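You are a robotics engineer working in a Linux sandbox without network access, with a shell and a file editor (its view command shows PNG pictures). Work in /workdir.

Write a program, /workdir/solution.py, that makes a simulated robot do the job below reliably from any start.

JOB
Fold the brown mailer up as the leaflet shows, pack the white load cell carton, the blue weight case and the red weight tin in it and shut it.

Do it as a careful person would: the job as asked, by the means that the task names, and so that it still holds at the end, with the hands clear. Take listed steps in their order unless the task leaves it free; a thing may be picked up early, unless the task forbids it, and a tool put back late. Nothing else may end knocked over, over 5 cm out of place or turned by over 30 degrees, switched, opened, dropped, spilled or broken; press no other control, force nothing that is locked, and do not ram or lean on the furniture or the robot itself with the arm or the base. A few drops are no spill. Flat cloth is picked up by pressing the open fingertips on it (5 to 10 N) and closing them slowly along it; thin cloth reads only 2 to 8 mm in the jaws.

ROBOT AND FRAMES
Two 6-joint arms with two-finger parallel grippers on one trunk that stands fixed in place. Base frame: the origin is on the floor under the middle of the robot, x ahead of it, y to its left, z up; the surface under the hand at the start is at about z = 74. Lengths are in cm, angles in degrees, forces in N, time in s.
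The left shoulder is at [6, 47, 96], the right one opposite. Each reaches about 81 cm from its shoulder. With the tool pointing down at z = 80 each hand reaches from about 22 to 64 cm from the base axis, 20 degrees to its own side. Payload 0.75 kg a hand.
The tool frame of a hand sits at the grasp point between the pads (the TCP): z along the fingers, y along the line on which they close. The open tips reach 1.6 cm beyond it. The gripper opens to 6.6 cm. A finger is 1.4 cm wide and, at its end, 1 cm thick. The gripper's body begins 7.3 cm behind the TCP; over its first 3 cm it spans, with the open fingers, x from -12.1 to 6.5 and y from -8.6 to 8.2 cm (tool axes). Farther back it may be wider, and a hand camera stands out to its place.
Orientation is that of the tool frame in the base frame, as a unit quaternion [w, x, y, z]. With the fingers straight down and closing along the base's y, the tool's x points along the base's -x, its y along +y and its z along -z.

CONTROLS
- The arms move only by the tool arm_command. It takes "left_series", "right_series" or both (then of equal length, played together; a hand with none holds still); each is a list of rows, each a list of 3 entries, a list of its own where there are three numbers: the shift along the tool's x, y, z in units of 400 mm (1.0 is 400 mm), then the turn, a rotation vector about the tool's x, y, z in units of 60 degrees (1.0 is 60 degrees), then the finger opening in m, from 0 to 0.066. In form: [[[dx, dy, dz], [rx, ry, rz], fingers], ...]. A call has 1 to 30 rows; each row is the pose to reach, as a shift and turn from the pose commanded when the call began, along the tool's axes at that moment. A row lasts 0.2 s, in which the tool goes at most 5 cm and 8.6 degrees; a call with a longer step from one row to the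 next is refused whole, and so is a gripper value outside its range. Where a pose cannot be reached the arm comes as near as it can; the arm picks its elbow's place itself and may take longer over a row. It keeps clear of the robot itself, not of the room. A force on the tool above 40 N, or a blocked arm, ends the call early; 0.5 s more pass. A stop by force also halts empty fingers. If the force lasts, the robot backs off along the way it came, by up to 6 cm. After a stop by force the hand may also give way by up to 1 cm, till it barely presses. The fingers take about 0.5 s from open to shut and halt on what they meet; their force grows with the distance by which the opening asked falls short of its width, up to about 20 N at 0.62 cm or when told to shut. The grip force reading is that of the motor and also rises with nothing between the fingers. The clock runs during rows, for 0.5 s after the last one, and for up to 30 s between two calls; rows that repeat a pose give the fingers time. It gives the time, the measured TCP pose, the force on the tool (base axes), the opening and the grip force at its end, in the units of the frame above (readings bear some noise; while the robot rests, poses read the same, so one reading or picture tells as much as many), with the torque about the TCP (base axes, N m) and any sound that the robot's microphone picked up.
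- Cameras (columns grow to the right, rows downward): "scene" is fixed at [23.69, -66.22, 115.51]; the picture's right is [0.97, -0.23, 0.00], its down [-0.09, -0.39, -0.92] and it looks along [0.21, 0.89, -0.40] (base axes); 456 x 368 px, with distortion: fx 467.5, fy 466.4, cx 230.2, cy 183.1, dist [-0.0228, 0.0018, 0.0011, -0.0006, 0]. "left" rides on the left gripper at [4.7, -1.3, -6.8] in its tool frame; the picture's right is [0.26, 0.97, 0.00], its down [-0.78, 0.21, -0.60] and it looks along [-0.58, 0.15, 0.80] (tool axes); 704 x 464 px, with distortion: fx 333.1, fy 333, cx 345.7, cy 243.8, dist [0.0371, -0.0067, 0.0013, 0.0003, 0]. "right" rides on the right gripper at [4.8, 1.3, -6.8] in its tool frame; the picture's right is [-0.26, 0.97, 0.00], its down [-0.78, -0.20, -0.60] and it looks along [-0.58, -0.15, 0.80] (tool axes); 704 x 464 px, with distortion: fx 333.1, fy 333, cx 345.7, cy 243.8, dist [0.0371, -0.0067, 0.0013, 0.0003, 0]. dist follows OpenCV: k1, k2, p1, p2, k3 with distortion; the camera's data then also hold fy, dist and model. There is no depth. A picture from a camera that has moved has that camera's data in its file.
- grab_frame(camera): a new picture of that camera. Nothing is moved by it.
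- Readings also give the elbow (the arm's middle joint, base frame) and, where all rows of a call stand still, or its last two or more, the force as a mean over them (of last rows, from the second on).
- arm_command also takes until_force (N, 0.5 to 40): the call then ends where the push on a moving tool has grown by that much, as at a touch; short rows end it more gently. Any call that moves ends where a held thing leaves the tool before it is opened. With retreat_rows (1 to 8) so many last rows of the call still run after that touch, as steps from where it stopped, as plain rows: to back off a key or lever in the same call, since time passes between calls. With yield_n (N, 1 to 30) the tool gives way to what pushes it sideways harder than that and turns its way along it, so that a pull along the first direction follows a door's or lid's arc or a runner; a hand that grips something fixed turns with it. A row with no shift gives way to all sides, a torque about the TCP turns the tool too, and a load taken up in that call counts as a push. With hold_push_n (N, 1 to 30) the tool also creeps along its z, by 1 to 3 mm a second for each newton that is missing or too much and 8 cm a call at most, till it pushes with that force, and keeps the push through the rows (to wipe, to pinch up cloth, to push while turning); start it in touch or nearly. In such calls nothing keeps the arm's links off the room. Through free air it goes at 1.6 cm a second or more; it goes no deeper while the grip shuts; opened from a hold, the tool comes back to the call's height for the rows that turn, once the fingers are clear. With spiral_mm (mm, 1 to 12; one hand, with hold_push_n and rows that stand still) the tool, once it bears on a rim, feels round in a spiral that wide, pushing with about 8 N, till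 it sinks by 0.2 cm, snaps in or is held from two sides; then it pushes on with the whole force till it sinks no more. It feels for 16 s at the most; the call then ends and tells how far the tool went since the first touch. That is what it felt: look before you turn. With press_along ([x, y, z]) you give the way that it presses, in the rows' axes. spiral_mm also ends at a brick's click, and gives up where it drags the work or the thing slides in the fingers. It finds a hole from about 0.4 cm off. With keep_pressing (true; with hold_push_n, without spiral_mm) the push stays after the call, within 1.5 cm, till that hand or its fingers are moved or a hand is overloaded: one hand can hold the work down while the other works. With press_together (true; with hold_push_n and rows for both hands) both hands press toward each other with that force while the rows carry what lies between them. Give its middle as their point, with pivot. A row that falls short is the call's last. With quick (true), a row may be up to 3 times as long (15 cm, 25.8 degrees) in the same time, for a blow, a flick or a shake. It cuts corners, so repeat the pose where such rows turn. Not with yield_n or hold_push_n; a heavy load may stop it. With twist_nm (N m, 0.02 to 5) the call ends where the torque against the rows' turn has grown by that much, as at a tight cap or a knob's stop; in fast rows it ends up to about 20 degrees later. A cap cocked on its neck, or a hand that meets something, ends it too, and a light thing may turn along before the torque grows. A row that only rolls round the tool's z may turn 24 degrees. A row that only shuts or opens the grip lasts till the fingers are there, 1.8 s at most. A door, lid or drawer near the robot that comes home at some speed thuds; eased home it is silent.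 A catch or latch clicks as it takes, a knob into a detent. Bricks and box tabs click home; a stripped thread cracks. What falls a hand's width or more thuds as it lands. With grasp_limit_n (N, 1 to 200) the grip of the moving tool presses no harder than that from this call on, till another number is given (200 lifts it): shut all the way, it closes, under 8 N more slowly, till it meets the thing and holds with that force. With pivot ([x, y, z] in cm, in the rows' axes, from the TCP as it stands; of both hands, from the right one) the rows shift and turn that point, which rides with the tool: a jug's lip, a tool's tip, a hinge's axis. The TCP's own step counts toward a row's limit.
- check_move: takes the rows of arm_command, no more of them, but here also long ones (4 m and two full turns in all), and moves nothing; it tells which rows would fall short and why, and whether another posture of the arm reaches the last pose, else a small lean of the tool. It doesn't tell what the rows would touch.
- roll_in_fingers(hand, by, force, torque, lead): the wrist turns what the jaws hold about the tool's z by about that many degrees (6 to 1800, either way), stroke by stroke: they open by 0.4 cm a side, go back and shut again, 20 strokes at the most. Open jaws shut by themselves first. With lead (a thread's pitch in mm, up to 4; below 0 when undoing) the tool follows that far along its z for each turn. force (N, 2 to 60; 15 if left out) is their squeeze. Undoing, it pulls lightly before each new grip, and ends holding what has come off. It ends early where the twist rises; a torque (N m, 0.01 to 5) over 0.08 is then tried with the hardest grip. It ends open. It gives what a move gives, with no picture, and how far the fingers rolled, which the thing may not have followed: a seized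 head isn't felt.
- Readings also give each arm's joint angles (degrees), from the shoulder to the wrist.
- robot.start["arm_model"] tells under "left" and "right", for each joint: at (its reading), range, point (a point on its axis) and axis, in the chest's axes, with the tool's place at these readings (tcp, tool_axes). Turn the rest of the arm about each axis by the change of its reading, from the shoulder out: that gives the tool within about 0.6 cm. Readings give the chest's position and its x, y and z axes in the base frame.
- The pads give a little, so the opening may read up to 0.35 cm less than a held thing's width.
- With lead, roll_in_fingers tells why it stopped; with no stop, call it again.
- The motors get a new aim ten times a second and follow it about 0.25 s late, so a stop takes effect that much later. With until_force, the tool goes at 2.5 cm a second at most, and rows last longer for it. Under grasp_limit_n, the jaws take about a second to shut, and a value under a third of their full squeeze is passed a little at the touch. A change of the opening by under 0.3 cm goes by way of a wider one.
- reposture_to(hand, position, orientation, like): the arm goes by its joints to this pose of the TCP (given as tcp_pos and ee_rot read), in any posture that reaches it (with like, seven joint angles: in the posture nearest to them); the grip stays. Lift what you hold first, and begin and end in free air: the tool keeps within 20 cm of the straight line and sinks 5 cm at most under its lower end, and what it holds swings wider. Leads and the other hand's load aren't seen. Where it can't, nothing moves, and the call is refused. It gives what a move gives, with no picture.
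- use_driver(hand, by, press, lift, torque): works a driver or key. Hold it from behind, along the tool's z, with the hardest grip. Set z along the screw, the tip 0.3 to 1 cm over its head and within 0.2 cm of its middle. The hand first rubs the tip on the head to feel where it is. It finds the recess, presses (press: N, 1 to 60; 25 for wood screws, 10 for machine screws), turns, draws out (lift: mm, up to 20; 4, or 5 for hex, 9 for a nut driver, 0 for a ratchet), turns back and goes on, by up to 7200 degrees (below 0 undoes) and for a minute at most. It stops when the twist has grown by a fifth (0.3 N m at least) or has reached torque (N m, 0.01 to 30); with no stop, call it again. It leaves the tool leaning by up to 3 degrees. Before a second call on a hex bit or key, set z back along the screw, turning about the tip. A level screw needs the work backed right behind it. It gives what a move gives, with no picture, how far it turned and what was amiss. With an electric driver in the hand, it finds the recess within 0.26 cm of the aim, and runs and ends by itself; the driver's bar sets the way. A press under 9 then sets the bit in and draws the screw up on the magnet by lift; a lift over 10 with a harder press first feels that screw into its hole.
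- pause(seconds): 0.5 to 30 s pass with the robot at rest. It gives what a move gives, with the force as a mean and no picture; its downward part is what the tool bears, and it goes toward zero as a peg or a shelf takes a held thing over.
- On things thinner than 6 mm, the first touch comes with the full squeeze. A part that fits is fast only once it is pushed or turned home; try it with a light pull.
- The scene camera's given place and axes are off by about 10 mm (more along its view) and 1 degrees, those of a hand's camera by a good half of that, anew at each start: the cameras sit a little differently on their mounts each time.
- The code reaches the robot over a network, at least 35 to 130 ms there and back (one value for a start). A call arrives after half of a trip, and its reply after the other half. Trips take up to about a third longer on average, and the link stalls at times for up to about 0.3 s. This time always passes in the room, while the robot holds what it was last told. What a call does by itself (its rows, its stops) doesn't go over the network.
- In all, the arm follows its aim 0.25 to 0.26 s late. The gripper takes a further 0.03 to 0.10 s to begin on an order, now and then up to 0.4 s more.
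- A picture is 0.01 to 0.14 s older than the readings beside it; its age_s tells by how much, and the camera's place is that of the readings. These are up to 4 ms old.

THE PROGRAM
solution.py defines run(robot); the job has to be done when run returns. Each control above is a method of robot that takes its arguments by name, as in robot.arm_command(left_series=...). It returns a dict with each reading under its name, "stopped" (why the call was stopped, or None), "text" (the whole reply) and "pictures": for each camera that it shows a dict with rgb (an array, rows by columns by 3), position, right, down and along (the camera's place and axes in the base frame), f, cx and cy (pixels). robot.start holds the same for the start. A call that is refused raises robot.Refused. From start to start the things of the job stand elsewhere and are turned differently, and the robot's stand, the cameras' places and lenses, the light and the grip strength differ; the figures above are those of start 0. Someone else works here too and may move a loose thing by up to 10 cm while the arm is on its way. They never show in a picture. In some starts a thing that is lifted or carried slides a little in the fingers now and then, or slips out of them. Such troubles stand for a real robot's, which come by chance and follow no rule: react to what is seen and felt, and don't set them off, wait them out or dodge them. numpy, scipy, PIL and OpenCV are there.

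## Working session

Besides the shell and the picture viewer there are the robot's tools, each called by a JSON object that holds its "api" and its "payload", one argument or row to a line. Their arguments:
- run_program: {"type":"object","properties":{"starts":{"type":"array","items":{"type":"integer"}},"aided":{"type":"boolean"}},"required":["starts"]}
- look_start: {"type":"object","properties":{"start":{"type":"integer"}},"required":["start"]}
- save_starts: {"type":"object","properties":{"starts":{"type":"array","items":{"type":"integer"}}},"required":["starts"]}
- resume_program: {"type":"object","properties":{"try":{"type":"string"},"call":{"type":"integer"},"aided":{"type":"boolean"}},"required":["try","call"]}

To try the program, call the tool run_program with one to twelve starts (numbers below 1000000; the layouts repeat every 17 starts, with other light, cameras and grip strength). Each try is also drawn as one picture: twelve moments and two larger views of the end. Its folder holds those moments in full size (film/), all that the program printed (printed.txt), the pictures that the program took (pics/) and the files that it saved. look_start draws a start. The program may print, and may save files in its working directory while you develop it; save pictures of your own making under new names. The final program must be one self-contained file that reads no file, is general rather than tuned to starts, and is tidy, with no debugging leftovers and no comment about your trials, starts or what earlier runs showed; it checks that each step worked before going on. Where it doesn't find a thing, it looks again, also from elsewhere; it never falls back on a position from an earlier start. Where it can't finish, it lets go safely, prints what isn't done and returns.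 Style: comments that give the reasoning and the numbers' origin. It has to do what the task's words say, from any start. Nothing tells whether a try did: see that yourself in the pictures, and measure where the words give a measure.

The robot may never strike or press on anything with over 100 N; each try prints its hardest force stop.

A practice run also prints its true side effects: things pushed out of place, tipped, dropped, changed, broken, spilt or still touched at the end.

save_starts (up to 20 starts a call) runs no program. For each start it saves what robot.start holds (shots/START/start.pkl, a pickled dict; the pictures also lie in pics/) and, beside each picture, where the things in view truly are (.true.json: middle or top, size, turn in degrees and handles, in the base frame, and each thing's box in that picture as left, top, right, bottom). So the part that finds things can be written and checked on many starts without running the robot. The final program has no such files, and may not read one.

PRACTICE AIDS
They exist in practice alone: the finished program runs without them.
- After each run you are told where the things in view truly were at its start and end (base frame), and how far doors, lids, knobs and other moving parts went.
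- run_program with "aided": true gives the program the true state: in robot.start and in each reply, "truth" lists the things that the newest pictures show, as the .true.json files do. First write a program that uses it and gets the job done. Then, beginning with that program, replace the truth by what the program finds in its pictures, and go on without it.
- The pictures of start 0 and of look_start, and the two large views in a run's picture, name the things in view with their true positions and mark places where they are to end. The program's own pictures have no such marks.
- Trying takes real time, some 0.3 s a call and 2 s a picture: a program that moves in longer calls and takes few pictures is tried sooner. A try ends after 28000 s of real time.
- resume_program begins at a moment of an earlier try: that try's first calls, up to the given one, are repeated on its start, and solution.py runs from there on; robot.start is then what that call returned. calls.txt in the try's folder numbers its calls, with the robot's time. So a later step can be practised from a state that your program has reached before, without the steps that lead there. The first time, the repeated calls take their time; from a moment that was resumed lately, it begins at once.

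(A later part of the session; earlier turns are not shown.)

```bash
cd /workdir/dev; cat flat0.py t2.py fing.py fing2.py collect.py lag.py; cat clr.py
```

```text
from core0 import *
from scipy.ndimage import map_coordinates
HALF=[(-10.3,0),(-10.45,0.52),(-10.85,0.92),(-11.35,1.05),(-11.35,8.5),(-11.15,8.5),(-10.95,11.05),(-9.55,13.65),(-6.3,13.65),(-5.9,13.2),(-5.78,13.2),(-5.78,14.6),(-5.35,14.6),(-5.05,20.78),(-4,20.78),(-3.9,21.1),(-2.1,21.1),(-2,20.78),(2,20.78),(2.1,21.1),(3.9,21.1),(4,20.78),(5.05,20.78),(5.35,14.6),(5.78,14.6),(5.78,13.2),(5.9,13.2),(6.3,13.65),(9.6,13.65),(11.05,11.05),(11.2,8.5),(11.75,8.4),(12.05,9.2),(12.7,10.1),(14.2,11.3),(16.25,12.55),(20.0,12.55),(21.75,7.7),(22.35,7.7),(22.35,7.25),(25.3,7.25),(26.2,7.07),(26.93,6.58),(27.42,5.85),(27.6,4.95),(27.6,0)]
OUT=np.array(HALF+[(x,-y) for x,y in HALF[-2:0:-1]])
def samples(poly,sp=0.4,inward=False):
    P=[];N=[];I=[]
    area=np.sum(poly[:,0]*np.roll(poly[:,1],-1)-poly[:,1]*np.roll(poly[:,0],-1))
    for i,(a,b) in enumerate(zip(poly,np.roll(poly,-1,0))):
        L=np.linalg.norm(b-a)
        if L<0.8: continue
        n=int((L-0.4)/sp)+1; d=(b-a)/L
        for k in range(n):
            P.append(a+d*(0.2+(L-0.4)*(k+.5)/n)); N.append(V(d[1],-d[0])*np.sign(area)*(-1 if inward else 1)); I.append(i)
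    return np.array(P),np.array(N),np.array(I)
SL=[np.array([(sx*1.8,sy*7.9),(sx*4.15,sy*7.9),(sx*4.15,sy*8.35),(sx*1.8,sy*8.35)]) for sx in(1,-1) for sy in(1,-1)]
def campose(p): return pose(p['position'],Rot.from_matrix(np.c_[p['right'],p['down'],p['along']]).as_matrix())
def project(p,C,P):
    q=(np.asarray(P,float)-C[:3,3])@C[:3,:3]
    z=np.maximum(q[...,2],0.5)
    x=q[...,0]/z;y=q[...,1]/z
    k1,k2,p1,p2,k3=p['dist'];r2=np.minimum(x*x+y*y,2.5);d=1+k1*r2+k2*r2*r2
    return np.stack([p['f']*(x*d+2*p1*x*y+p2*(r2+2*x*x))+p['cx'],p['fy']*(y*d+p1*(r2+2*y*y)+2*p2*x*y)+p['cy']],-1)
def feat(p):
    im=cv2.GaussianBlur(p['rgb'].astype(np.float32),(0,0),0.7)
    br=(im[...,0]-im[...,1]); dark=im.max(-1)<72
    return br,cv2.dilate(dark.astype(np.uint8),np.ones((3,3))).astype(np.float32),im
def twist(x): return pose(x[3:],rot(x[:3]))
def fit(p,C,outline=OUT,radii=(40,25,12,6,4,3)):
    br,dark,im=feat(p); P,N,I=samples(outline); H,W=br.shape
    P=np.c_[P,np.zeros(len(P))];N=np.c_[N,np.zeros(len(N))]
    C0=C.copy()
    for R in radii:
      for _ in range(2):
        facing=((C[:3,3]-P)*N).sum(1)>0
        Q=P.copy();Q[:,2]=np.where(facing,0.02,0.28)
        uv=project(p,C,Q); t=project(p,C,Q+0.05*np.c_[-N[:,1],N[:,0],N[:,2]])-uv
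        n=np.c_[t[:,1],-t[:,0]];n/=np.linalg.norm(n,axis=1)[:,None]+1e-9
        n*=np.sign(((project(p,C,Q+0.05*N)-uv)*n).sum(1))[:,None]
        s=np.arange(-R-3,R+3.01,0.5); G=uv[:,None]+n[:,None]*s[None,:,None]
        prof=map_coordinates(br,[G[...,1],G[...,0]],order=1,mode='constant',cval=np.nan)
        dk=map_coordinates(dark,[G[...,1],G[...,0]],order=1,mode='constant',cval=1)
        g=prof[:,:-12]+prof[:,2:-10]+prof[:,4:-8]-prof[:,8:-4]-prof[:,10:-2]-prof[:,12:]
        ok=(prof[:,:-12]>8)&(prof[:,12:]<-3)&(dk[:,12:]<.5)&(dk[:,:-12]<.5)
        g=np.where(ok,np.nan_to_num(g),0)
        k=np.argmax(g*(1-0.3*np.abs(s[6:-6])/R),1); good=g[np.arange(len(k)),k]>50
        dp=np.maximum(np.nan_to_num(prof[:,:-1]-prof[:,1:]),0)**2; sm=(s[1:]+s[:-1])/2
        off=s[6:-6][k]
        for _ in range(2):
            ww=dp*(np.abs(sm[None]-off[:,None])<2.6); off=(ww*sm).sum(1)/(ww.sum(1)+1e-9)
        J=np.stack([((project(p,C@twist(np.eye(6)[j]*1e-4),Q)-uv)*n).sum(1)/1e-4 for j in range(6)],1)
        w=good*1.0; x0=np.r_[rotvec(C0[:3,:3].T@C[:3,:3]),(C[:3,3]-C0[:3,3])@C[:3,:3]]
        Pi=np.diag(1/np.array([.08]*3+[2.]*3)**2)*max(1,R/2)**2
        for it in range(5):
            x=np.linalg.solve(J.T@(J*w[:,None])+Pi,J.T@(w*off)-Pi@x0)
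            r=off-J@x; w=good/(1+(r/max(0.7,R/6))**2)
        C=C@twist(x)
    cov=np.linalg.inv(J.T@(J*w[:,None])*0.1+Pi)
    return C,dict(n=int(good.sum()),rms=np.sqrt((w*r*r).sum()/max(1,w.sum())),r=r,good=good,I=I,uv=uv,cov=cov,scale=np.linalg.norm(Q-C[:3,3],axis=1)/333,facing=facing)
import sys,pickle; sys.path.insert(0,'dev')
from flat0 import *
from scipy.optimize import least_squares
np.set_printoptions(suppress=True,linewidth=170,precision=2)
F=pickle.load(open('dev/fit4.pkl','rb'))
def grav(h,T):
    q,P,A,_=chain(h,T); z=T[:3,2]
    ms=[(0.8,(P[1]+P[2])/2,2),(0.75,(P[2]+P[3])/2,3),(0.85,P[4]+z*9.5-T[:3,0]*1.5,6)]
    tau=np.zeros(6)
    for m,c,upto in ms:
        for j in range(upto): tau[j]+=np.cross((c-P[j])/100,V(0,0,-9.81*m))@A[j]
    return tau
def true(h,T,dq):
    q,P,A,_=chain(h,T); D=np.eye(4)
    for j in range(6):
        R=rot(A[j]*np.radians(dq[j])); D=D@pose(P[j]-R@P[j],R)
    return D@T
for h in HANDS:
    D=[f for f in F if f[0]==h and f[6]>60]
    taus=np.array([grav(h,f[1]) for f in D])
    qs=np.array([chain(h,f[1])[0] for f in D]); dirs=np.sign(np.r_[qs[:1]*0,np.diff(qs,axis=0)])
    for name,use in [('off',0),('off+grav',1),('off+grav+sign',2),('+dir',3),('+base',4)]:
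        def res(x,show=False):
            out=[];e=[]
            for (c,T,Tt,C0,Cw,cov,n,rms),tau,dr in zip(D,taus,dirs):
                dq=x[:6]+(x[12:18]*tau if use>0 else 0)+(x[18:24]*np.tanh(tau/0.15) if use>1 else 0)+(x[24:30]*dr if use==3 else 0)
                B=twist(np.r_[np.radians(x[30:33]),x[33:36]]) if use==4 else np.eye(4)
                C=shift(35,0,74)@B@shift(-35,0,-74)@true(h,T,dq)@inv(T)@C0@twist(np.r_[np.radians(x[6:9]),x[9:12]])
                E=inv(Cw)@C; d=np.r_[rotvec(E[:3,:3]),E[:3,3]]
                cv=cov*4+np.diag([0.002]*3+[0.05]*3)**2
                out.append(np.linalg.cholesky(np.linalg.inv(cv)).T@d)
                tip=inv(C0)@T[:,3]; e.append(np.r_[(C@tip-Cw@tip)[:3],np.degrees(Cw[:3,:3]@d[:3])])
            if show: return np.array(e)
            return np.r_[np.concatenate(out),x/np.r_[[3]*6,[1]*3,[.6]*3,[1.5]*6,[1]*6,[1]*6,[1]*6]]
        s=least_squares(res,np.zeros(36),loss='soft_l1')
        e=res(s.x,True)
        print(h,name,'cost %.0f'%s.cost,'rms',np.sqrt((e**2).mean(0)),'\n   off',s.x[:6],'cam',s.x[6:12],'\n   comp',s.x[12:18],'sgn',s.x[18:24],'dir/base',s.x[24:30] if use==3 else s.x[30:])
import sys,pickle,json,glob; sys.path.insert(0,'dev')
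from flat0 import *
from mont import mont
from scipy.optimize import least_squares
np.set_printoptions(suppress=True,linewidth=170,precision=3)
NOM={'left':pose([4.72,-1.28,-8.35],rot(np.radians([-31.18,-23.95,72.4]))),'right':pose([4.72,1.28,-8.35],rot(np.radians([-25.67,-33.34,100.8])))}
def model(sh,g):
    w,a,b,t,a2,c=sh; P=[];T=[];O=[];I=[]
    for s in(1,-1):
        for i,(p0,d,ts) in enumerate([((-w,0,0),(-a,b,-1),np.linspace(.25,2.8,12)),((w,t,0),(a2,c,-1),np.linspace(.2,2.0,12)),((0,0,0),(w,0,0),np.linspace(-.7,.7,6))]):
            m=V(1,s,1)
            for u in ts: P.append((V(*p0)+V(*d)*u+V(0,g/2,0))*m); T.append(V(*d)*m); I.append(i)
            O+=[V(0,s*(g/2+.3),-1.2)]*len(ts)
    return np.array(P),np.array(T),np.array(O),np.array(I)
def normals(p,C,P,T,O):
    uv=project(p,C,P); t=project(p,C,P+.02*T)-uv; n=np.c_[t[:,1],-t[:,0]]; n/=np.linalg.norm(n,axis=1)[:,None]
    return uv,n*np.sign(((uv-project(p,C,O))*n).sum(1))[:,None]
def measure(p,C,P,T,O,R):
    im=cv2.GaussianBlur(p['rgb'].astype(np.float32).mean(2),(0,0),.6); uv,n=normals(p,C,P,T,O)
    s=np.arange(-R-3,R+3.01,.5); G=uv[:,None]+n[:,None]*s[None,:,None]
    pr=map_coordinates(im,[G[...,1],G[...,0]],order=1,mode='nearest')
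    lo=pr[:,:-12];hi=pr[:,12:]; sc=np.where((lo<60)&(hi>lo+30),np.log(pr[:,8:-4]+5)-np.log(pr[:,4:-8]+5),0)
    k=np.argmax(sc*(1-.2*np.abs(s[6:-6])/R),1); good=sc[np.arange(len(k)),k]>.25; off=s[6:-6][k]
    dp=np.maximum(np.diff(pr,axis=1),0)**2; sm=(s[1:]+s[:-1])/2
    for _ in range(2):
        ww=dp*(np.abs(sm-off[:,None])<2.6); off=(ww*sm).sum(1)/(ww.sum(1)+1e-9)
    return uv+n*off[:,None],n,good
def fitcam(views,h,sh,x=None,radii=(45,30,15,8,4)):
    x=np.zeros(6) if x is None else x
    for R in radii:
        C=NOM[h]@twist(x); D=[(p,g,*measure(p,C,*model(sh,g)[:3],R)) for p,g in views]
        f=lambda x:np.r_[res(D,h,sh,x)/max(1,R/5),x/np.r_[[.015]*3,[.5]*3]*.5]
        x=least_squares(f,x,loss='cauchy').x
    return x,D
def res(D,h,sh,x):
    C=NOM[h]@twist(x); return np.concatenate([((project(p,C,model(sh,g)[0])-q)*n).sum(1)*good for p,g,q,n,good in D])
if __name__=='__main__':
    sets=[]
    for s in range(17):
        st=pickle.load(open(f'shots/{s}/start.pkl','rb'))
        for h in HANDS: sets.append((s,h,[(st['pictures'][h],6.6)]))
    for c,p,r,_ in pickle.load(open('runs/004_start4/log.pkl','rb'))+pickle.load(open('runs/003_start4/log.pkl','rb')):
        g=r[c+'_gripper_width'] if c!='scene' else 6.6
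        if g<6.4: print(c,g,end=';')
    f=sorted(glob.glob('runs/017_start4/pics/*left.png'))[-1]; p=dict(sets[8][2][0][0]); p['rgb']=cv2.imread(f)[...,::-1].copy(); sets[8][2].append((p,0))
    sh=V(.5,.31,.15,.08,.31,.45); X=[None]*len(sets)
    for it in range(3):
        out=[fitcam(v,h,sh,x,(45,30,15,8,4) if it<2 else (6,3)) for (s,h,v),x in zip(sets,X)]; X=[o[0] for o in out]
        def f(z): return np.concatenate([np.r_[res(o[1],h,z[:6],z[6+6*i:12+6*i])*2,z[6+6*i:12+6*i]/np.r_[[.012]*3,[.4]*3]] for i,(o,(s,h,v)) in enumerate(zip(out,sets))])
        from scipy.sparse import lil_matrix
        z0=np.r_[sh,np.concatenate(X)]; S=lil_matrix((len(f(z0)),len(z0))); S[:,:6]=1; k=0
        for i,o in enumerate(out): n=60*len(o[1])+6; S[k:k+n,6+6*i:12+6*i]=1; k+=n
        z=least_squares(f,z0,jac_sparsity=S,loss='cauchy',x_scale='jac',max_nfev=25).x; sh=z[:6]; X=list(z[6:].reshape(-1,6)); print(sh)
    A=np.array(X); print('mean',np.degrees(A[:,:3].mean(0)),A[:,3:].mean(0),'sd',np.degrees(A[:,:3].std(0)),A[:,3:].std(0))
    print([round(float(np.sqrt((res(o[1],h,sh,x)**2).mean())),2) for o,(s,h,v),x in zip(out,sets,X)])
    for i in (8,9): print(np.degrees(X[i][:3]),X[i][3:])
    ims=[]
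    for i,k in((8,0),(8,1),(9,0),(3,0)):
        s,h,v=sets[i]; p,g=v[k]; im=(255*(p['rgb'][...,::-1]/255.)**0.6).astype(np.uint8); im=cv2.resize(im,None,fx=2,fy=2,interpolation=cv2.INTER_CUBIC)
        for u in project(p,NOM[h]@twist(X[i]),model(sh,g)[0]): cv2.circle(im,(int(u[0]*2+1),int(u[1]*2+1)),1,(0,0,255),-1)
        ims.append(im[200:750,200:1250])
    mont(ims,2,.7)
import sys; sys.path.insert(0,'dev')
import fing
from fing import *
U0=np.linspace(.25,2.8,12);U1=np.linspace(.2,2.0,12);U2=np.linspace(-.35,.35,6)
def model(sh,g):
    p0=np.r_[[[sh[0],sh[1],0]]*12,[[sh[4],sh[5],0]]*12,[[(sh[0]+sh[4])/2,sh[8],sh[9]]]*6]
    d=np.r_[[[sh[2],sh[3],-1]]*12,[[sh[6],sh[7],-1]]*12,[[1,sh[10],sh[11]]]*6]
    P=p0+d*np.r_[U0,U1,U2][:,None]+V(0,g/2,0); m=V(1,-1,1); O=np.tile(V((sh[0]+sh[4])/2,g/2+.3,-1.2),(30,1))
    return np.r_[P,P*m],np.r_[d,d*m],np.r_[O,O*m],None
fing.model=model
_m=fing.measure
def measure(p,C,P,T,O,R):
    q,n,good=_m(p,C,P,T,O,R)
    if abs(O[0,1])<1: good&=np.tile((np.arange(30)>=12)&(np.arange(30)<24),2)
    return q,n,good
fing.measure=measure
if __name__=='__main__':
    sets=[]
    for s in range(37):
        st=pickle.load(open(f'shots/{s}/start.pkl','rb'))
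        for h in HANDS: sets.append((s,h,[({k:v for k,v in st['pictures'][h].items()},6.6)]))
    for c,p,r,_ in pickle.load(open('runs/004_start4/log.pkl','rb'))+pickle.load(open('runs/003_start4/log.pkl','rb')):
        g=r[c+'_gripper_width'] if c!='scene' else 6.6
        if g<6.4: sets[8+(c=='right')][2].append((p,round(g,1)))
    sh=V(-.5,0,-.34,.145,.5,.08,.31,.46,0,0,0,0); sh0=sh.copy(); X=[None]*len(sets)
    for it in range(4):
        out=[fitcam(v,h,sh,x,(45,30,15,8,4) if it<1 else (8,3)) for (s,h,v),x in zip(sets,X)]; X=[o[0] for o in out]
        for gn in range(6):
            H=np.diag(1/np.r_[[.5,.1,.3,.3]*2,.1,.3,.05,.3]**2); gr=-H@(sh-sh0); keep=[]
            for o,(s,h,v),x in zip(out,sets,X):
                f=lambda z:res(o[1],h,z[:12],z[12:]); z=np.r_[sh,x]; r=f(z); J=np.stack([(f(z+np.eye(18)[j]*1e-5)-r)/1e-5 for j in range(18)],1)
                w=1/(1+(r/.5)**2)/.5**2*.3; A=J.T@(J*w[:,None]); b=-J.T@(w*r); Pi=np.diag(1/np.r_[[.01]*3,.45,.45,.8]**2)
                A[12:,12:]+=Pi; b[12:]-=Pi@x; Ai=np.linalg.inv(A[12:,12:]); H+=A[:12,:12]-A[:12,12:]@Ai@A[12:,:12]; gr+=b[:12]-A[:12,12:]@Ai@b[12:]; keep.append((Ai,A[12:,:12],b[12:]))
            d=np.linalg.solve(H,gr); sh=sh+d; X=[x+Ai@(b-B@d) for x,(Ai,B,b) in zip(X,keep)]
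        print(sh)
    print('sd',np.sqrt(np.diag(np.linalg.inv(H))))
    A=np.array(X)
    for k in (0,1): print('mean',np.degrees(A[k::2,:3].mean(0)),A[k::2,3:].mean(0),'sd',np.degrees(A[k::2,:3].std(0)),A[k::2,3:].std(0))
    print([round(float(np.sqrt((res(o[1],h,sh,x)**2).mean())),2) for o,(s,h,v),x in zip(out,sets,X)])
    for i in (8,9): print(np.degrees(X[i][:3]),X[i][3:], 'tip in cam',inv(NOM[sets[i][1]]@twist(X[i]))[:3,3])
NOM={'left':pose([4.72,-1.28,-8.35],rot(np.radians([-31.18,-23.95,72.4]))),'right':pose([4.72,1.28,-8.35],rot(np.radians([-25.67,-33.34,100.8])))}
def look_pose(h,target,dist,tilt,az,yaw):
    d=tool(0,tilt,az)[:,2]; a=unit(NOM[h][:3,:3]@V(0,-.2,1)); A=rot(unit(np.cross(a,V(0,0,1)))*math.acos(a[2]))
    R=tool(yaw,tilt,az)@A
    return pose(target-dist*d-R@NOM[h][:3,3],R)
def run(robot):
    b=Exp(robot); rng=np.random.default_rng(int(abs(robot.start['left_tcp_pos'][0])*100)); log=[]
    for h in HANDS: a=b.arm[h]; a.off*=0; a.base=np.eye(4); a.play=a.play*0; a.bias=a.bias*0; b.aim[h]=b.read(h)
    b.shot('scene'); b.sync(); target=apply(b.M0,V(4,0,0))
    def step(h,q):
        q0=chain(h,b.aim[h])[0]; Ts=[forward(h,q0+(q-q0)*s) for s in np.linspace(0,1,9)[1:]]
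        b.move(h,*Ts,learn=False,g=6.6) if abs(q-q0).max()>8 else b.move(h,Ts[-1],learn=False,g=6.6)
        log.append((h,q,{k:v for k,v in b.last.items() if k not in('pictures','truth','text')}))
    def safe(h,q):
        T=forward(h,q); W=T[:3,3]-T[:3,2]*12
        return margin(h,T)>8 and T[2,3]>88 and W[2]>96 and max(T[0,3],W[0])<56 and min(T[0,3],W[0])>22 and min(SIDE[h]*T[1,3],SIDE[h]*W[1])>-22
    home={h:chain(h,pose([32,SIDE[h]*40,102],tool(SIDE[h]*-20)))[0] for h in HANDS}
    for h in HANDS: step(h,home[h])
    for h in HANDS:
        n=0
        for tries in range(4000):
            tg=target if n<9 or h=='left' else V(45,-12,74)
            T=look_pose(h,tg,rng.uniform(24,40),rng.uniform(0,45),rng.uniform(-180,180),rng.uniform(-180,180)); q=chain(h,T)[0]; q0=chain(h,b.aim[h])[0]
            if margin(h,T)<8 or abs(q-q0).max()>130 or not all(safe(h,q0+(q-q0)*s) for s in np.linspace(.1,1,10)): continue
            step(h,q); b.shot(h); n+=1
            for k in range(3): q=q+rng.normal(size=6)*(.5,1.2,1.2)[k]; step(h,q)
            if n==(10 if h=='left' else 12): break
        step(h,home[h])
    b.save(); pickle.dump(log,open('lag.pkl','wb'))
exec(open('/workdir/dev/core1.py').read()); import pickle
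np.set_printoptions(suppress=True,linewidth=170,precision=2)
def grav(h,T):
    q,P,A,_=chain(h,T); z=T[:3,2]
    ms=[(0.8,(P[1]+P[2])/2,2),(0.75,(P[2]+P[3])/2,3),(0.85,P[4]+z*9.5-T[:3,0]*1.5,6)]
    tau=np.zeros(6)
    for m,c,upto in ms:
        for j in range(upto): tau[j]+=np.cross((c-P[j])/100,V(0,0,-9.81*m))@A[j]
    return tau
D={}
for s in(3,10,14):
    L=pickle.load(open(f'runs/045_start{s}/lag.pkl','rb'))
    for h in HANDS:
        rows=[]
        for hh,q,r in L:
            if hh!=h: continue
            T=pose(r[h+'_tcp_pos'],quat_to_R(r[h+'_ee_rot']))@shift(0,0,TIP); qr=chain(h,T)[0]; j=np.array(r[h+'_joint angles'])
            rows.append((q,qr,grav(h,T),j))
        D[s,h]=[np.array(x) for x in zip(*rows)]
q,qr,tau,j=D[3,'left']; print(j[:3]); print(qr[:3]); print(r['left_tcp_pos'],r['left_ee_rot'])
for k in D:
    q,qr,tau,j=D[k]; sg=np.sign(np.sum(np.diff(qr,axis=0)*np.diff(j[:,[0,1,3,4,5,6]],axis=0),0)); d=qr-j[:,[0,1,3,4,5,6]]*sg; print(k,sg,d.mean(0),d.std(0))
im=np.full((900,1500,3),255,np.uint8)
for i,k in enumerate([(3,'left'),(10,'right'),(14,'left')]):
    q,qr,tau,j=D[k]; e=(qr-q)[1:]; dq=np.diff(q,axis=0); tau=tau[1:]
    for a in range(6):
        x0,y0=125+250*a,150+300*i; cv2.line(im,(x0-110,y0),(x0+110,y0),(0,0,0)); cv2.line(im,(x0,y0-130),(x0,y0+130),(0,0,0))
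        for u in(-1,1): cv2.line(im,(x0-110,y0+80*u),(x0+110,y0+80*u),(200,200,200))
        sc=100/max(.01,abs(tau[:,a]).max())
        for t,ee,d in zip(tau[:,a],e[:,a],dq[:,a]): cv2.circle(im,(int(x0+t*sc) if a else int(x0+np.clip(d,-3,3)*30),int(y0-ee*80)),4 if abs(d)>3 else 2,(0,0,255) if d>0 else (255,0,0),-1)
cv2.imwrite('pics/m.png',im)
from scipy.optimize import least_squares
im=np.full((900,1500,3),255,np.uint8); P={}
for i,k in enumerate(D):
    q,qr,tau,j=D[k]; h=k[1]; Tc=[forward(h,x) for x in q]
    G=np.stack([np.array([chain(h,shift(32,0,100)@twist(np.eye(6)[a]*1e-3)@shift(-32,0,-100)@T)[0] for T in Tc])-q for a in range(6)],-1)/1e-3
    def model(x):
        qc=q+G@x[:6]; play=x[6:12]+x[12:18]*abs(tau); sag=x[18:24]*tau; out=[]; p=qr[0].copy()
        for t in range(1,len(q)):
            p=np.clip(qr[t-1],qc[t]+sag[t]-play[t],qc[t]+sag[t]+play[t]); out.append(qr[t]-p)
        return np.array(out),qc
    r=least_squares(lambda x:np.r_[model(x)[0].ravel()/.1,x[12:]/.5],np.r_[np.zeros(6),[.2]*6,np.zeros(12)],loss='soft_l1'); x=r.x; res,qc=model(x)
    print(k,'E',np.degrees(x[:3]),x[3:6],'play',x[6:12],x[12:18],'\n     sag',x[18:24],'rms',res.std(0))
    if i<3:
      e=(qr-qc)[1:]; dq=np.diff(q,axis=0); tau=tau[1:]
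      for a in range(6):
        x0,y0=125+250*a,150+300*i; cv2.line(im,(x0-110,y0),(x0+110,y0),(0,0,0)); cv2.line(im,(x0,y0-130),(x0,y0+130),(0,0,0))
        for u in(-1,1): cv2.line(im,(x0-110,y0+80*u),(x0+110,y0+80*u),(200,200,200))
        sc=100/max(.01,abs(tau[:,a]).max())
        for t,ee,d in zip(tau[:,a],e[:,a],dq[:,a]): cv2.circle(im,(int(x0+t*sc) if a else int(x0+np.clip(d,-3,3)*30),int(y0-ee*80)),4 if abs(d)>3 else 2,(0,0,255) if d>0 else (255,0,0),-1)
cv2.imwrite('pics/m.png',im); print(abs(tau).max(0))
exec(open('/workdir/dev/core1.py').read()); exec(open('/workdir/dev/geo.py').read())
np.set_printoptions(suppress=True,linewidth=170,precision=1)
from scipy.spatial import cKDTree
def nat(lean,towards,spin=0): return tool(towards+180+spin,lean,towards)
def boxpts(x0,x1,y0,y1,d0,d1,sp=1.5):
    g=[np.linspace(a,b,int(abs(b-a)/sp)+2) for a,b in((x0,x1),(y0,y1),(-d0,-d1))]
    G=np.stack(np.meshgrid(*g,indexing='ij'),-1); m=np.ones(G.shape[:3],bool); m[1:-1,1:-1,1:-1]=False
    return G[m]
_c={}
PARTS=['tip','finger','rail','d405','cam','wrist']
def gripper(g):
    g=round(g,1)
    if g in _c: return _c[g]
    parts={}; f=[]
    for d in np.arange(0,8.6,1):
        o=max(0.9,np.interp(d,[0,2,4,6,8.5],[.1,1,1.9,2.5,2.7])); w=np.interp(d,[0,.5,7,8.5],[.7,.7,2.8,2.3])
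        f+=[(x,s*(g/2+y),-d) for s in(1,-1) for y in(0,o) for x in(-w,0,w)]
    f=np.array(f); parts['tip']=f[f[:,2]>-1.2]; parts['finger']=f[f[:,2]<=-1.2]
    parts['rail']=boxpts(-2.8,2.8,-7.8,7.8,8.6,12)
    parts['d405']=np.r_[boxpts(-11.5,-7,-2.3,2.3,10.5,15.3),boxpts(-7,-3,-1.5,1.5,12,14.5)]
    parts['cam']=np.r_[boxpts(4.6,6.6,-2.3,2.3,8.6,11),boxpts(3,4.6,-1.5,1.5,9.5,10.4)]
    parts['wrist']=boxpts(-3.5,3.5,-3.5,3.5,12,25,2.5)
    P=np.concatenate([parts[k] for k in PARTS]); lab=np.concatenate([[i]*len(parts[k]) for i,k in enumerate(PARTS)])
    _c[g]=P,lab,cKDTree(P); return _c[g]
def polydist(P,poly):
    a=poly[None];b=np.roll(poly,-1,0)[None];p=P[:,None,:2];e=b-a
    t=np.clip(((p-a)*e).sum(-1)/(e*e).sum(-1),0,1); d=np.linalg.norm(p-a-t[...,None]*e,axis=-1).min(1)
    cr=((a[...,1]>p[...,1])!=(b[...,1]>p[...,1]))&(p[...,0]<a[...,0]+(p[...,1]-a[...,1])*e[...,0]/(e[...,1]+1e-12))
    d[cr.sum(1)%2==1]=0
    return np.hypot(d,P[:,2]-CARD/2)-CARD/2
MW=pose([41,7,74],np.eye(3)); _F={}
def clear(h,T,g,ang,other=None,M=MW,skip=(),top=3,txt=True):
    """T in M frame; skip: panels that tip+finger may touch, or '*panel' for any part. hand/stand values have the robot's margin taken off"""
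    key=tuple(sorted(ang.items()))
    if key not in _F: _F[key]={k:inv(v) for k,v in frames(ang).items()}
    F=_F[key]; P0,lab,_=gripper(g); P=apply(T,P0); Pw=apply(M,P); out=[]; body=lab>1
    def add(d,m,name):
        if len(d): i=int(np.argmin(d)); out.append((d[i],PARTS[lab[m][i]],name))
    add(P[body,2],body,'table'); Q=Pw[body]
    add(np.hypot(np.maximum(Q[:,0]-18,0),np.maximum(Q[:,2]-83,0))-1.5,body,'stand')
    add(np.minimum(*[np.linalg.norm(np.maximum(Q-V(*c),0),axis=1) for c in((31.5,-16,79.2),(36.5,-20,79.2))]),body,'kit')
    add(np.where(Q[:,2]<100,65+(Q[:,2]-74)*0.25-Q[:,0],9),body,'leaflet')
    for k,(_,_,_,poly) in PANELS.items():
        if '*'+k in skip or (F[k][2,2]>0.999 and abs(F[k][2,3])<.1): continue
        Q=apply(F[k],P); m=(abs(Q[:,2])<4)&(Q[:,:2]>poly.min(0)-4).all(1)&(Q[:,:2]<poly.max(0)+4).all(1)
        if k in skip: m&=body
        if m.any(): add(polydist(Q[m],poly),m,k)
    if other is not None:
        To,go=other; m=lab>=0; add(gripper(go)[2].query(apply(inv(To),P),distance_upper_bound=8)[0]-1.5,m,'hand')
    out.sort(); mg=margin(h,M@T)
    if not txt: return out,mg
    return f"reach {mg:3.0f} q {chain(h,M@T)[0].round()} "+' '.join(f'{a}/{b} {d:.1f}' for d,a,b in out[:top])
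def score(*a,**k):
    out,m=clear(*a,**k,txt=False); return min(out[0][0],m/6)
def climb(f,lo,hi,n=500,seed=0,x0=None):
    rng=np.random.default_rng(seed); lo=np.array(lo,float); hi=np.array(hi,float)
    X=[lo+(hi-lo)*rng.random(len(lo)) for _ in range(n//3)]+([np.array(x0,float)] if x0 is not None else []); S=[f(x) for x in X]; i=int(np.argmax(S)); x,s=X[i],S[i]
    for k in range(n-n//3):
        y=np.clip(x+(hi-lo)*rng.normal(size=len(lo))*0.12*(1-k/n)*(rng.random(len(lo))<.6),lo,hi); t=f(y)
        if t>s: x,s=y,t
    return x,s
```

```bash
cd /workdir; python - <<'E'
import pickle,numpy as np
np.set_printoptions(suppress=True,linewidth=170,precision=2)
c=pickle.load(open('runs/044_start4/ck_tuck.pkl','rb')); print(c['ang']); print({k:(v['centre'],v.get('yaw')) for k,v in c['things'].items() if 'now' not in v and ('carton' in k or 'weight' in k or k=='brown mailer')})
for s in range(0,37,5):
    st=pickle.load(open(f'shots/{s}/start.pkl','rb')); print(s,st['chest position'],st['chest axes'][0],st['left_tcp_pos'],st['left_ee_rot'])
print(st.keys()); p=st['pictures']['left']; print({k:v for k,v in p.items() if k!='rgb'}); print(st['arm_model']['left'])
E
grep -h "left the tool" runs/03*/printed.txt | head -3; grep -h "!!" runs/0[234]*/printed.txt | cut -c1-200 | sort | uniq -c | sort -rn | head -12
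```

```text
{'Lbear': 89.4, 'Louter': 89.5, 'Ltop': 89.3, 'back': 84.1, 'Linner': 89.9, 'Lwing': 7.8, 'Lfear': 89.4, 'lid': -47.3, 'Rinner': 99.8, 'front': 84.2, 'Router': 89.6, 'Rfear': 89.5, 'Rbear': 89.5, 'Rtop': 79.3, 'Rwing': -24.4, 'tuck': 96.7}
{'brown mailer': ([33.4, -1.0, 74.1], -87.0), 'white load cell carton': ([33.2, 2.4, 75.1], -176.0), 'blue weight case': ([61.7, -8.8, 74.8], 97.0), 'red weight tin': ([32.9, -4.1, 75.1], -97.0)}
0 [-0.01, -0.01, 96.02] [1.0, 0.0, 0.0] [31.71, 15.55, 102.08] [-0.005, 0.002, 1.0, 0.006]
5 [0.0, 0.01, 95.99] [1.0, 0.0, 0.0] [35.78, 21.55, 104.83] [-0.006, 0.001, 1.0, 0.005]
10 [0.0, 0.01, 96.01] [1.0, 0.0, 0.0] [42.3, 24.33, 99.64] [-0.007, 0.002, 1.0, 0.004]
15 [-0.0, -0.0, 95.99] [1.0, 0.0, 0.0] [31.65, 15.74, 105.47] [-0.005, 0.002, 1.0, 0.006]
20 [-0.0, 0.0, 95.99] [1.0, 0.0, 0.0] [32.76, 13.1, 101.82] [-0.005, 0.002, 1.0, 0.006]
25 [0.0, 0.01, 95.99] [1.0, 0.0, 0.0] [39.01, 14.73, 98.01] [-0.005, 0.002, 1.0, 0.006]
30 [-0.01, 0.0, 95.99] [1.0, 0.0, 0.0] [38.77, 15.27, 98.15] [-0.005, 0.002, 1.0, 0.006]
35 [0.0, -0.0, 96.0] [1.0, 0.0, 0.0] [43.19, 36.8, 105.73] [-0.008, 0.001, 1.0, 0.001]
dict_keys(['stopped', 'text', 'time_s', 'left_tcp_pos', 'left_ee_rot', 'left_force', 'left_ft_torque', 'left_gripper_width', 'left_gripper_force', 'left_joint angles', 'left_elbow', 'right_tcp_pos', 'right_ee_rot', 'right_force', 'right_ft_torque', 'right_gripper_width', 'right_gripper_force', 'right_joint angles', 'right_elbow', 'chest position', 'chest axes', 'pictures', 'arm_model'])
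{'position': array([ 38.46,  35.54, 112.62]), 'right': array([-0.25,  0.97,  0.  ]), 'down': array([0.79, 0.2 , 0.58]), 'along': array([ 0.56,  0.15, -0.81]), 'f': 333.1, 'cx': 345.7, 'cy': 243.8, 'fy': 333.0, 'dist': array([ 0.04, -0.01,  0.  ,  0.  ,  0.  ]), 'model': 'radial', 'age_s': 0.091}
{'at': [15.29, 5.7, 0.0, 83.44, 0.11, 91.78, 15.14], 'range': [[-175.0, 175.0], [-104.0, 70.0], [0.0, 0.0], [2.0, 178.0], [-175.0, 175.0], [-105.0, 126.0], [-175.0, 175.0]], 'point': [[6.0, 47.0, -4.81], [6.0, 47.0, 0.0], [6.0, 47.0, 0.0], [14.59, 44.65, 29.26], [33.88, 39.38, 29.56], [43.53, 36.74, 29.71], [43.36, 36.76, 19.23]], 'axis': [[0.0, 0.0, -1.0], [0.2637, 0.9646, 0.0], [0.0, 0.0, 0.0], [0.2637, 0.9646, 0.0], [-0.9645, 0.2637, -0.0149], [0.2638, 0.9646, -0.002], [0.0161, -0.0023, 0.9999]], 'slides': [False, False, False, False, False, False, False], 'tcp': [43.21, 36.79, 9.74], 'tool_axes': [[-0.9999, 0.0019, 0.0153], [0.0019, 1.0, 0.0023], [-0.0153, 0.0023, -0.9999]]}
   !! ['stopped in row 3 (right hand): the held thing left the tool; the commanded pose is now the measured one']
   !! ['stopped in row 5 (right hand): the held thing left the tool; the commanded pose is now the measured one']
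   !! ['stopped in row 3 (right hand): the held thing left the tool; the commanded pose is now the measured one']
      4    !! ['stopped in row 3 (left hand): the held thing left the tool; the commanded pose is now the measured one']
      3    !! ['heard: click, click']
      2    !! ['stopped in row 3 (right hand): the held thing left the tool; the commanded pose is now the measured one']
      1    !! ['stopped in row 8 (right hand): the arm was blocked (hand on something outside); the commanded pose is now the measured one']
      1    !! ['stopped in row 5 (right hand): the held thing left the tool; the commanded pose is now the measured one']
      1    !! ['stopped in row 5 (right hand): the arm was blocked (hand on something outside); the commanded pose is now the measured one']
      1    !! ['stopped in row 4 (right hand): the held thing left the tool; the commanded pose is now the measured one']
      1    !! ['stopped in row 4 (right hand): the force on the tool passed its limit at 40 N (the readings are from after the stop); the commanded pose is now the measured one']
      1    !! ['stopped in row 3 (right hand): the force on the tool passed its limit at 40 N (the readings are from after the stop); the commanded pose is now the measured one']
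      1    !! ['stopped in row 20 (right hand): the arm was blocked (hand on something outside); the commanded pose is now the measured one']
      1    !! ['stopped in row 2 (right hand): the force on the tool passed its limit at 64 N (the readings are from after the stop); the commanded pose is now the measured one']
      1    !! ['stopped in row 2 (right hand): the arm was blocked (hand on something outside); the commanded pose is now the measured one']
```

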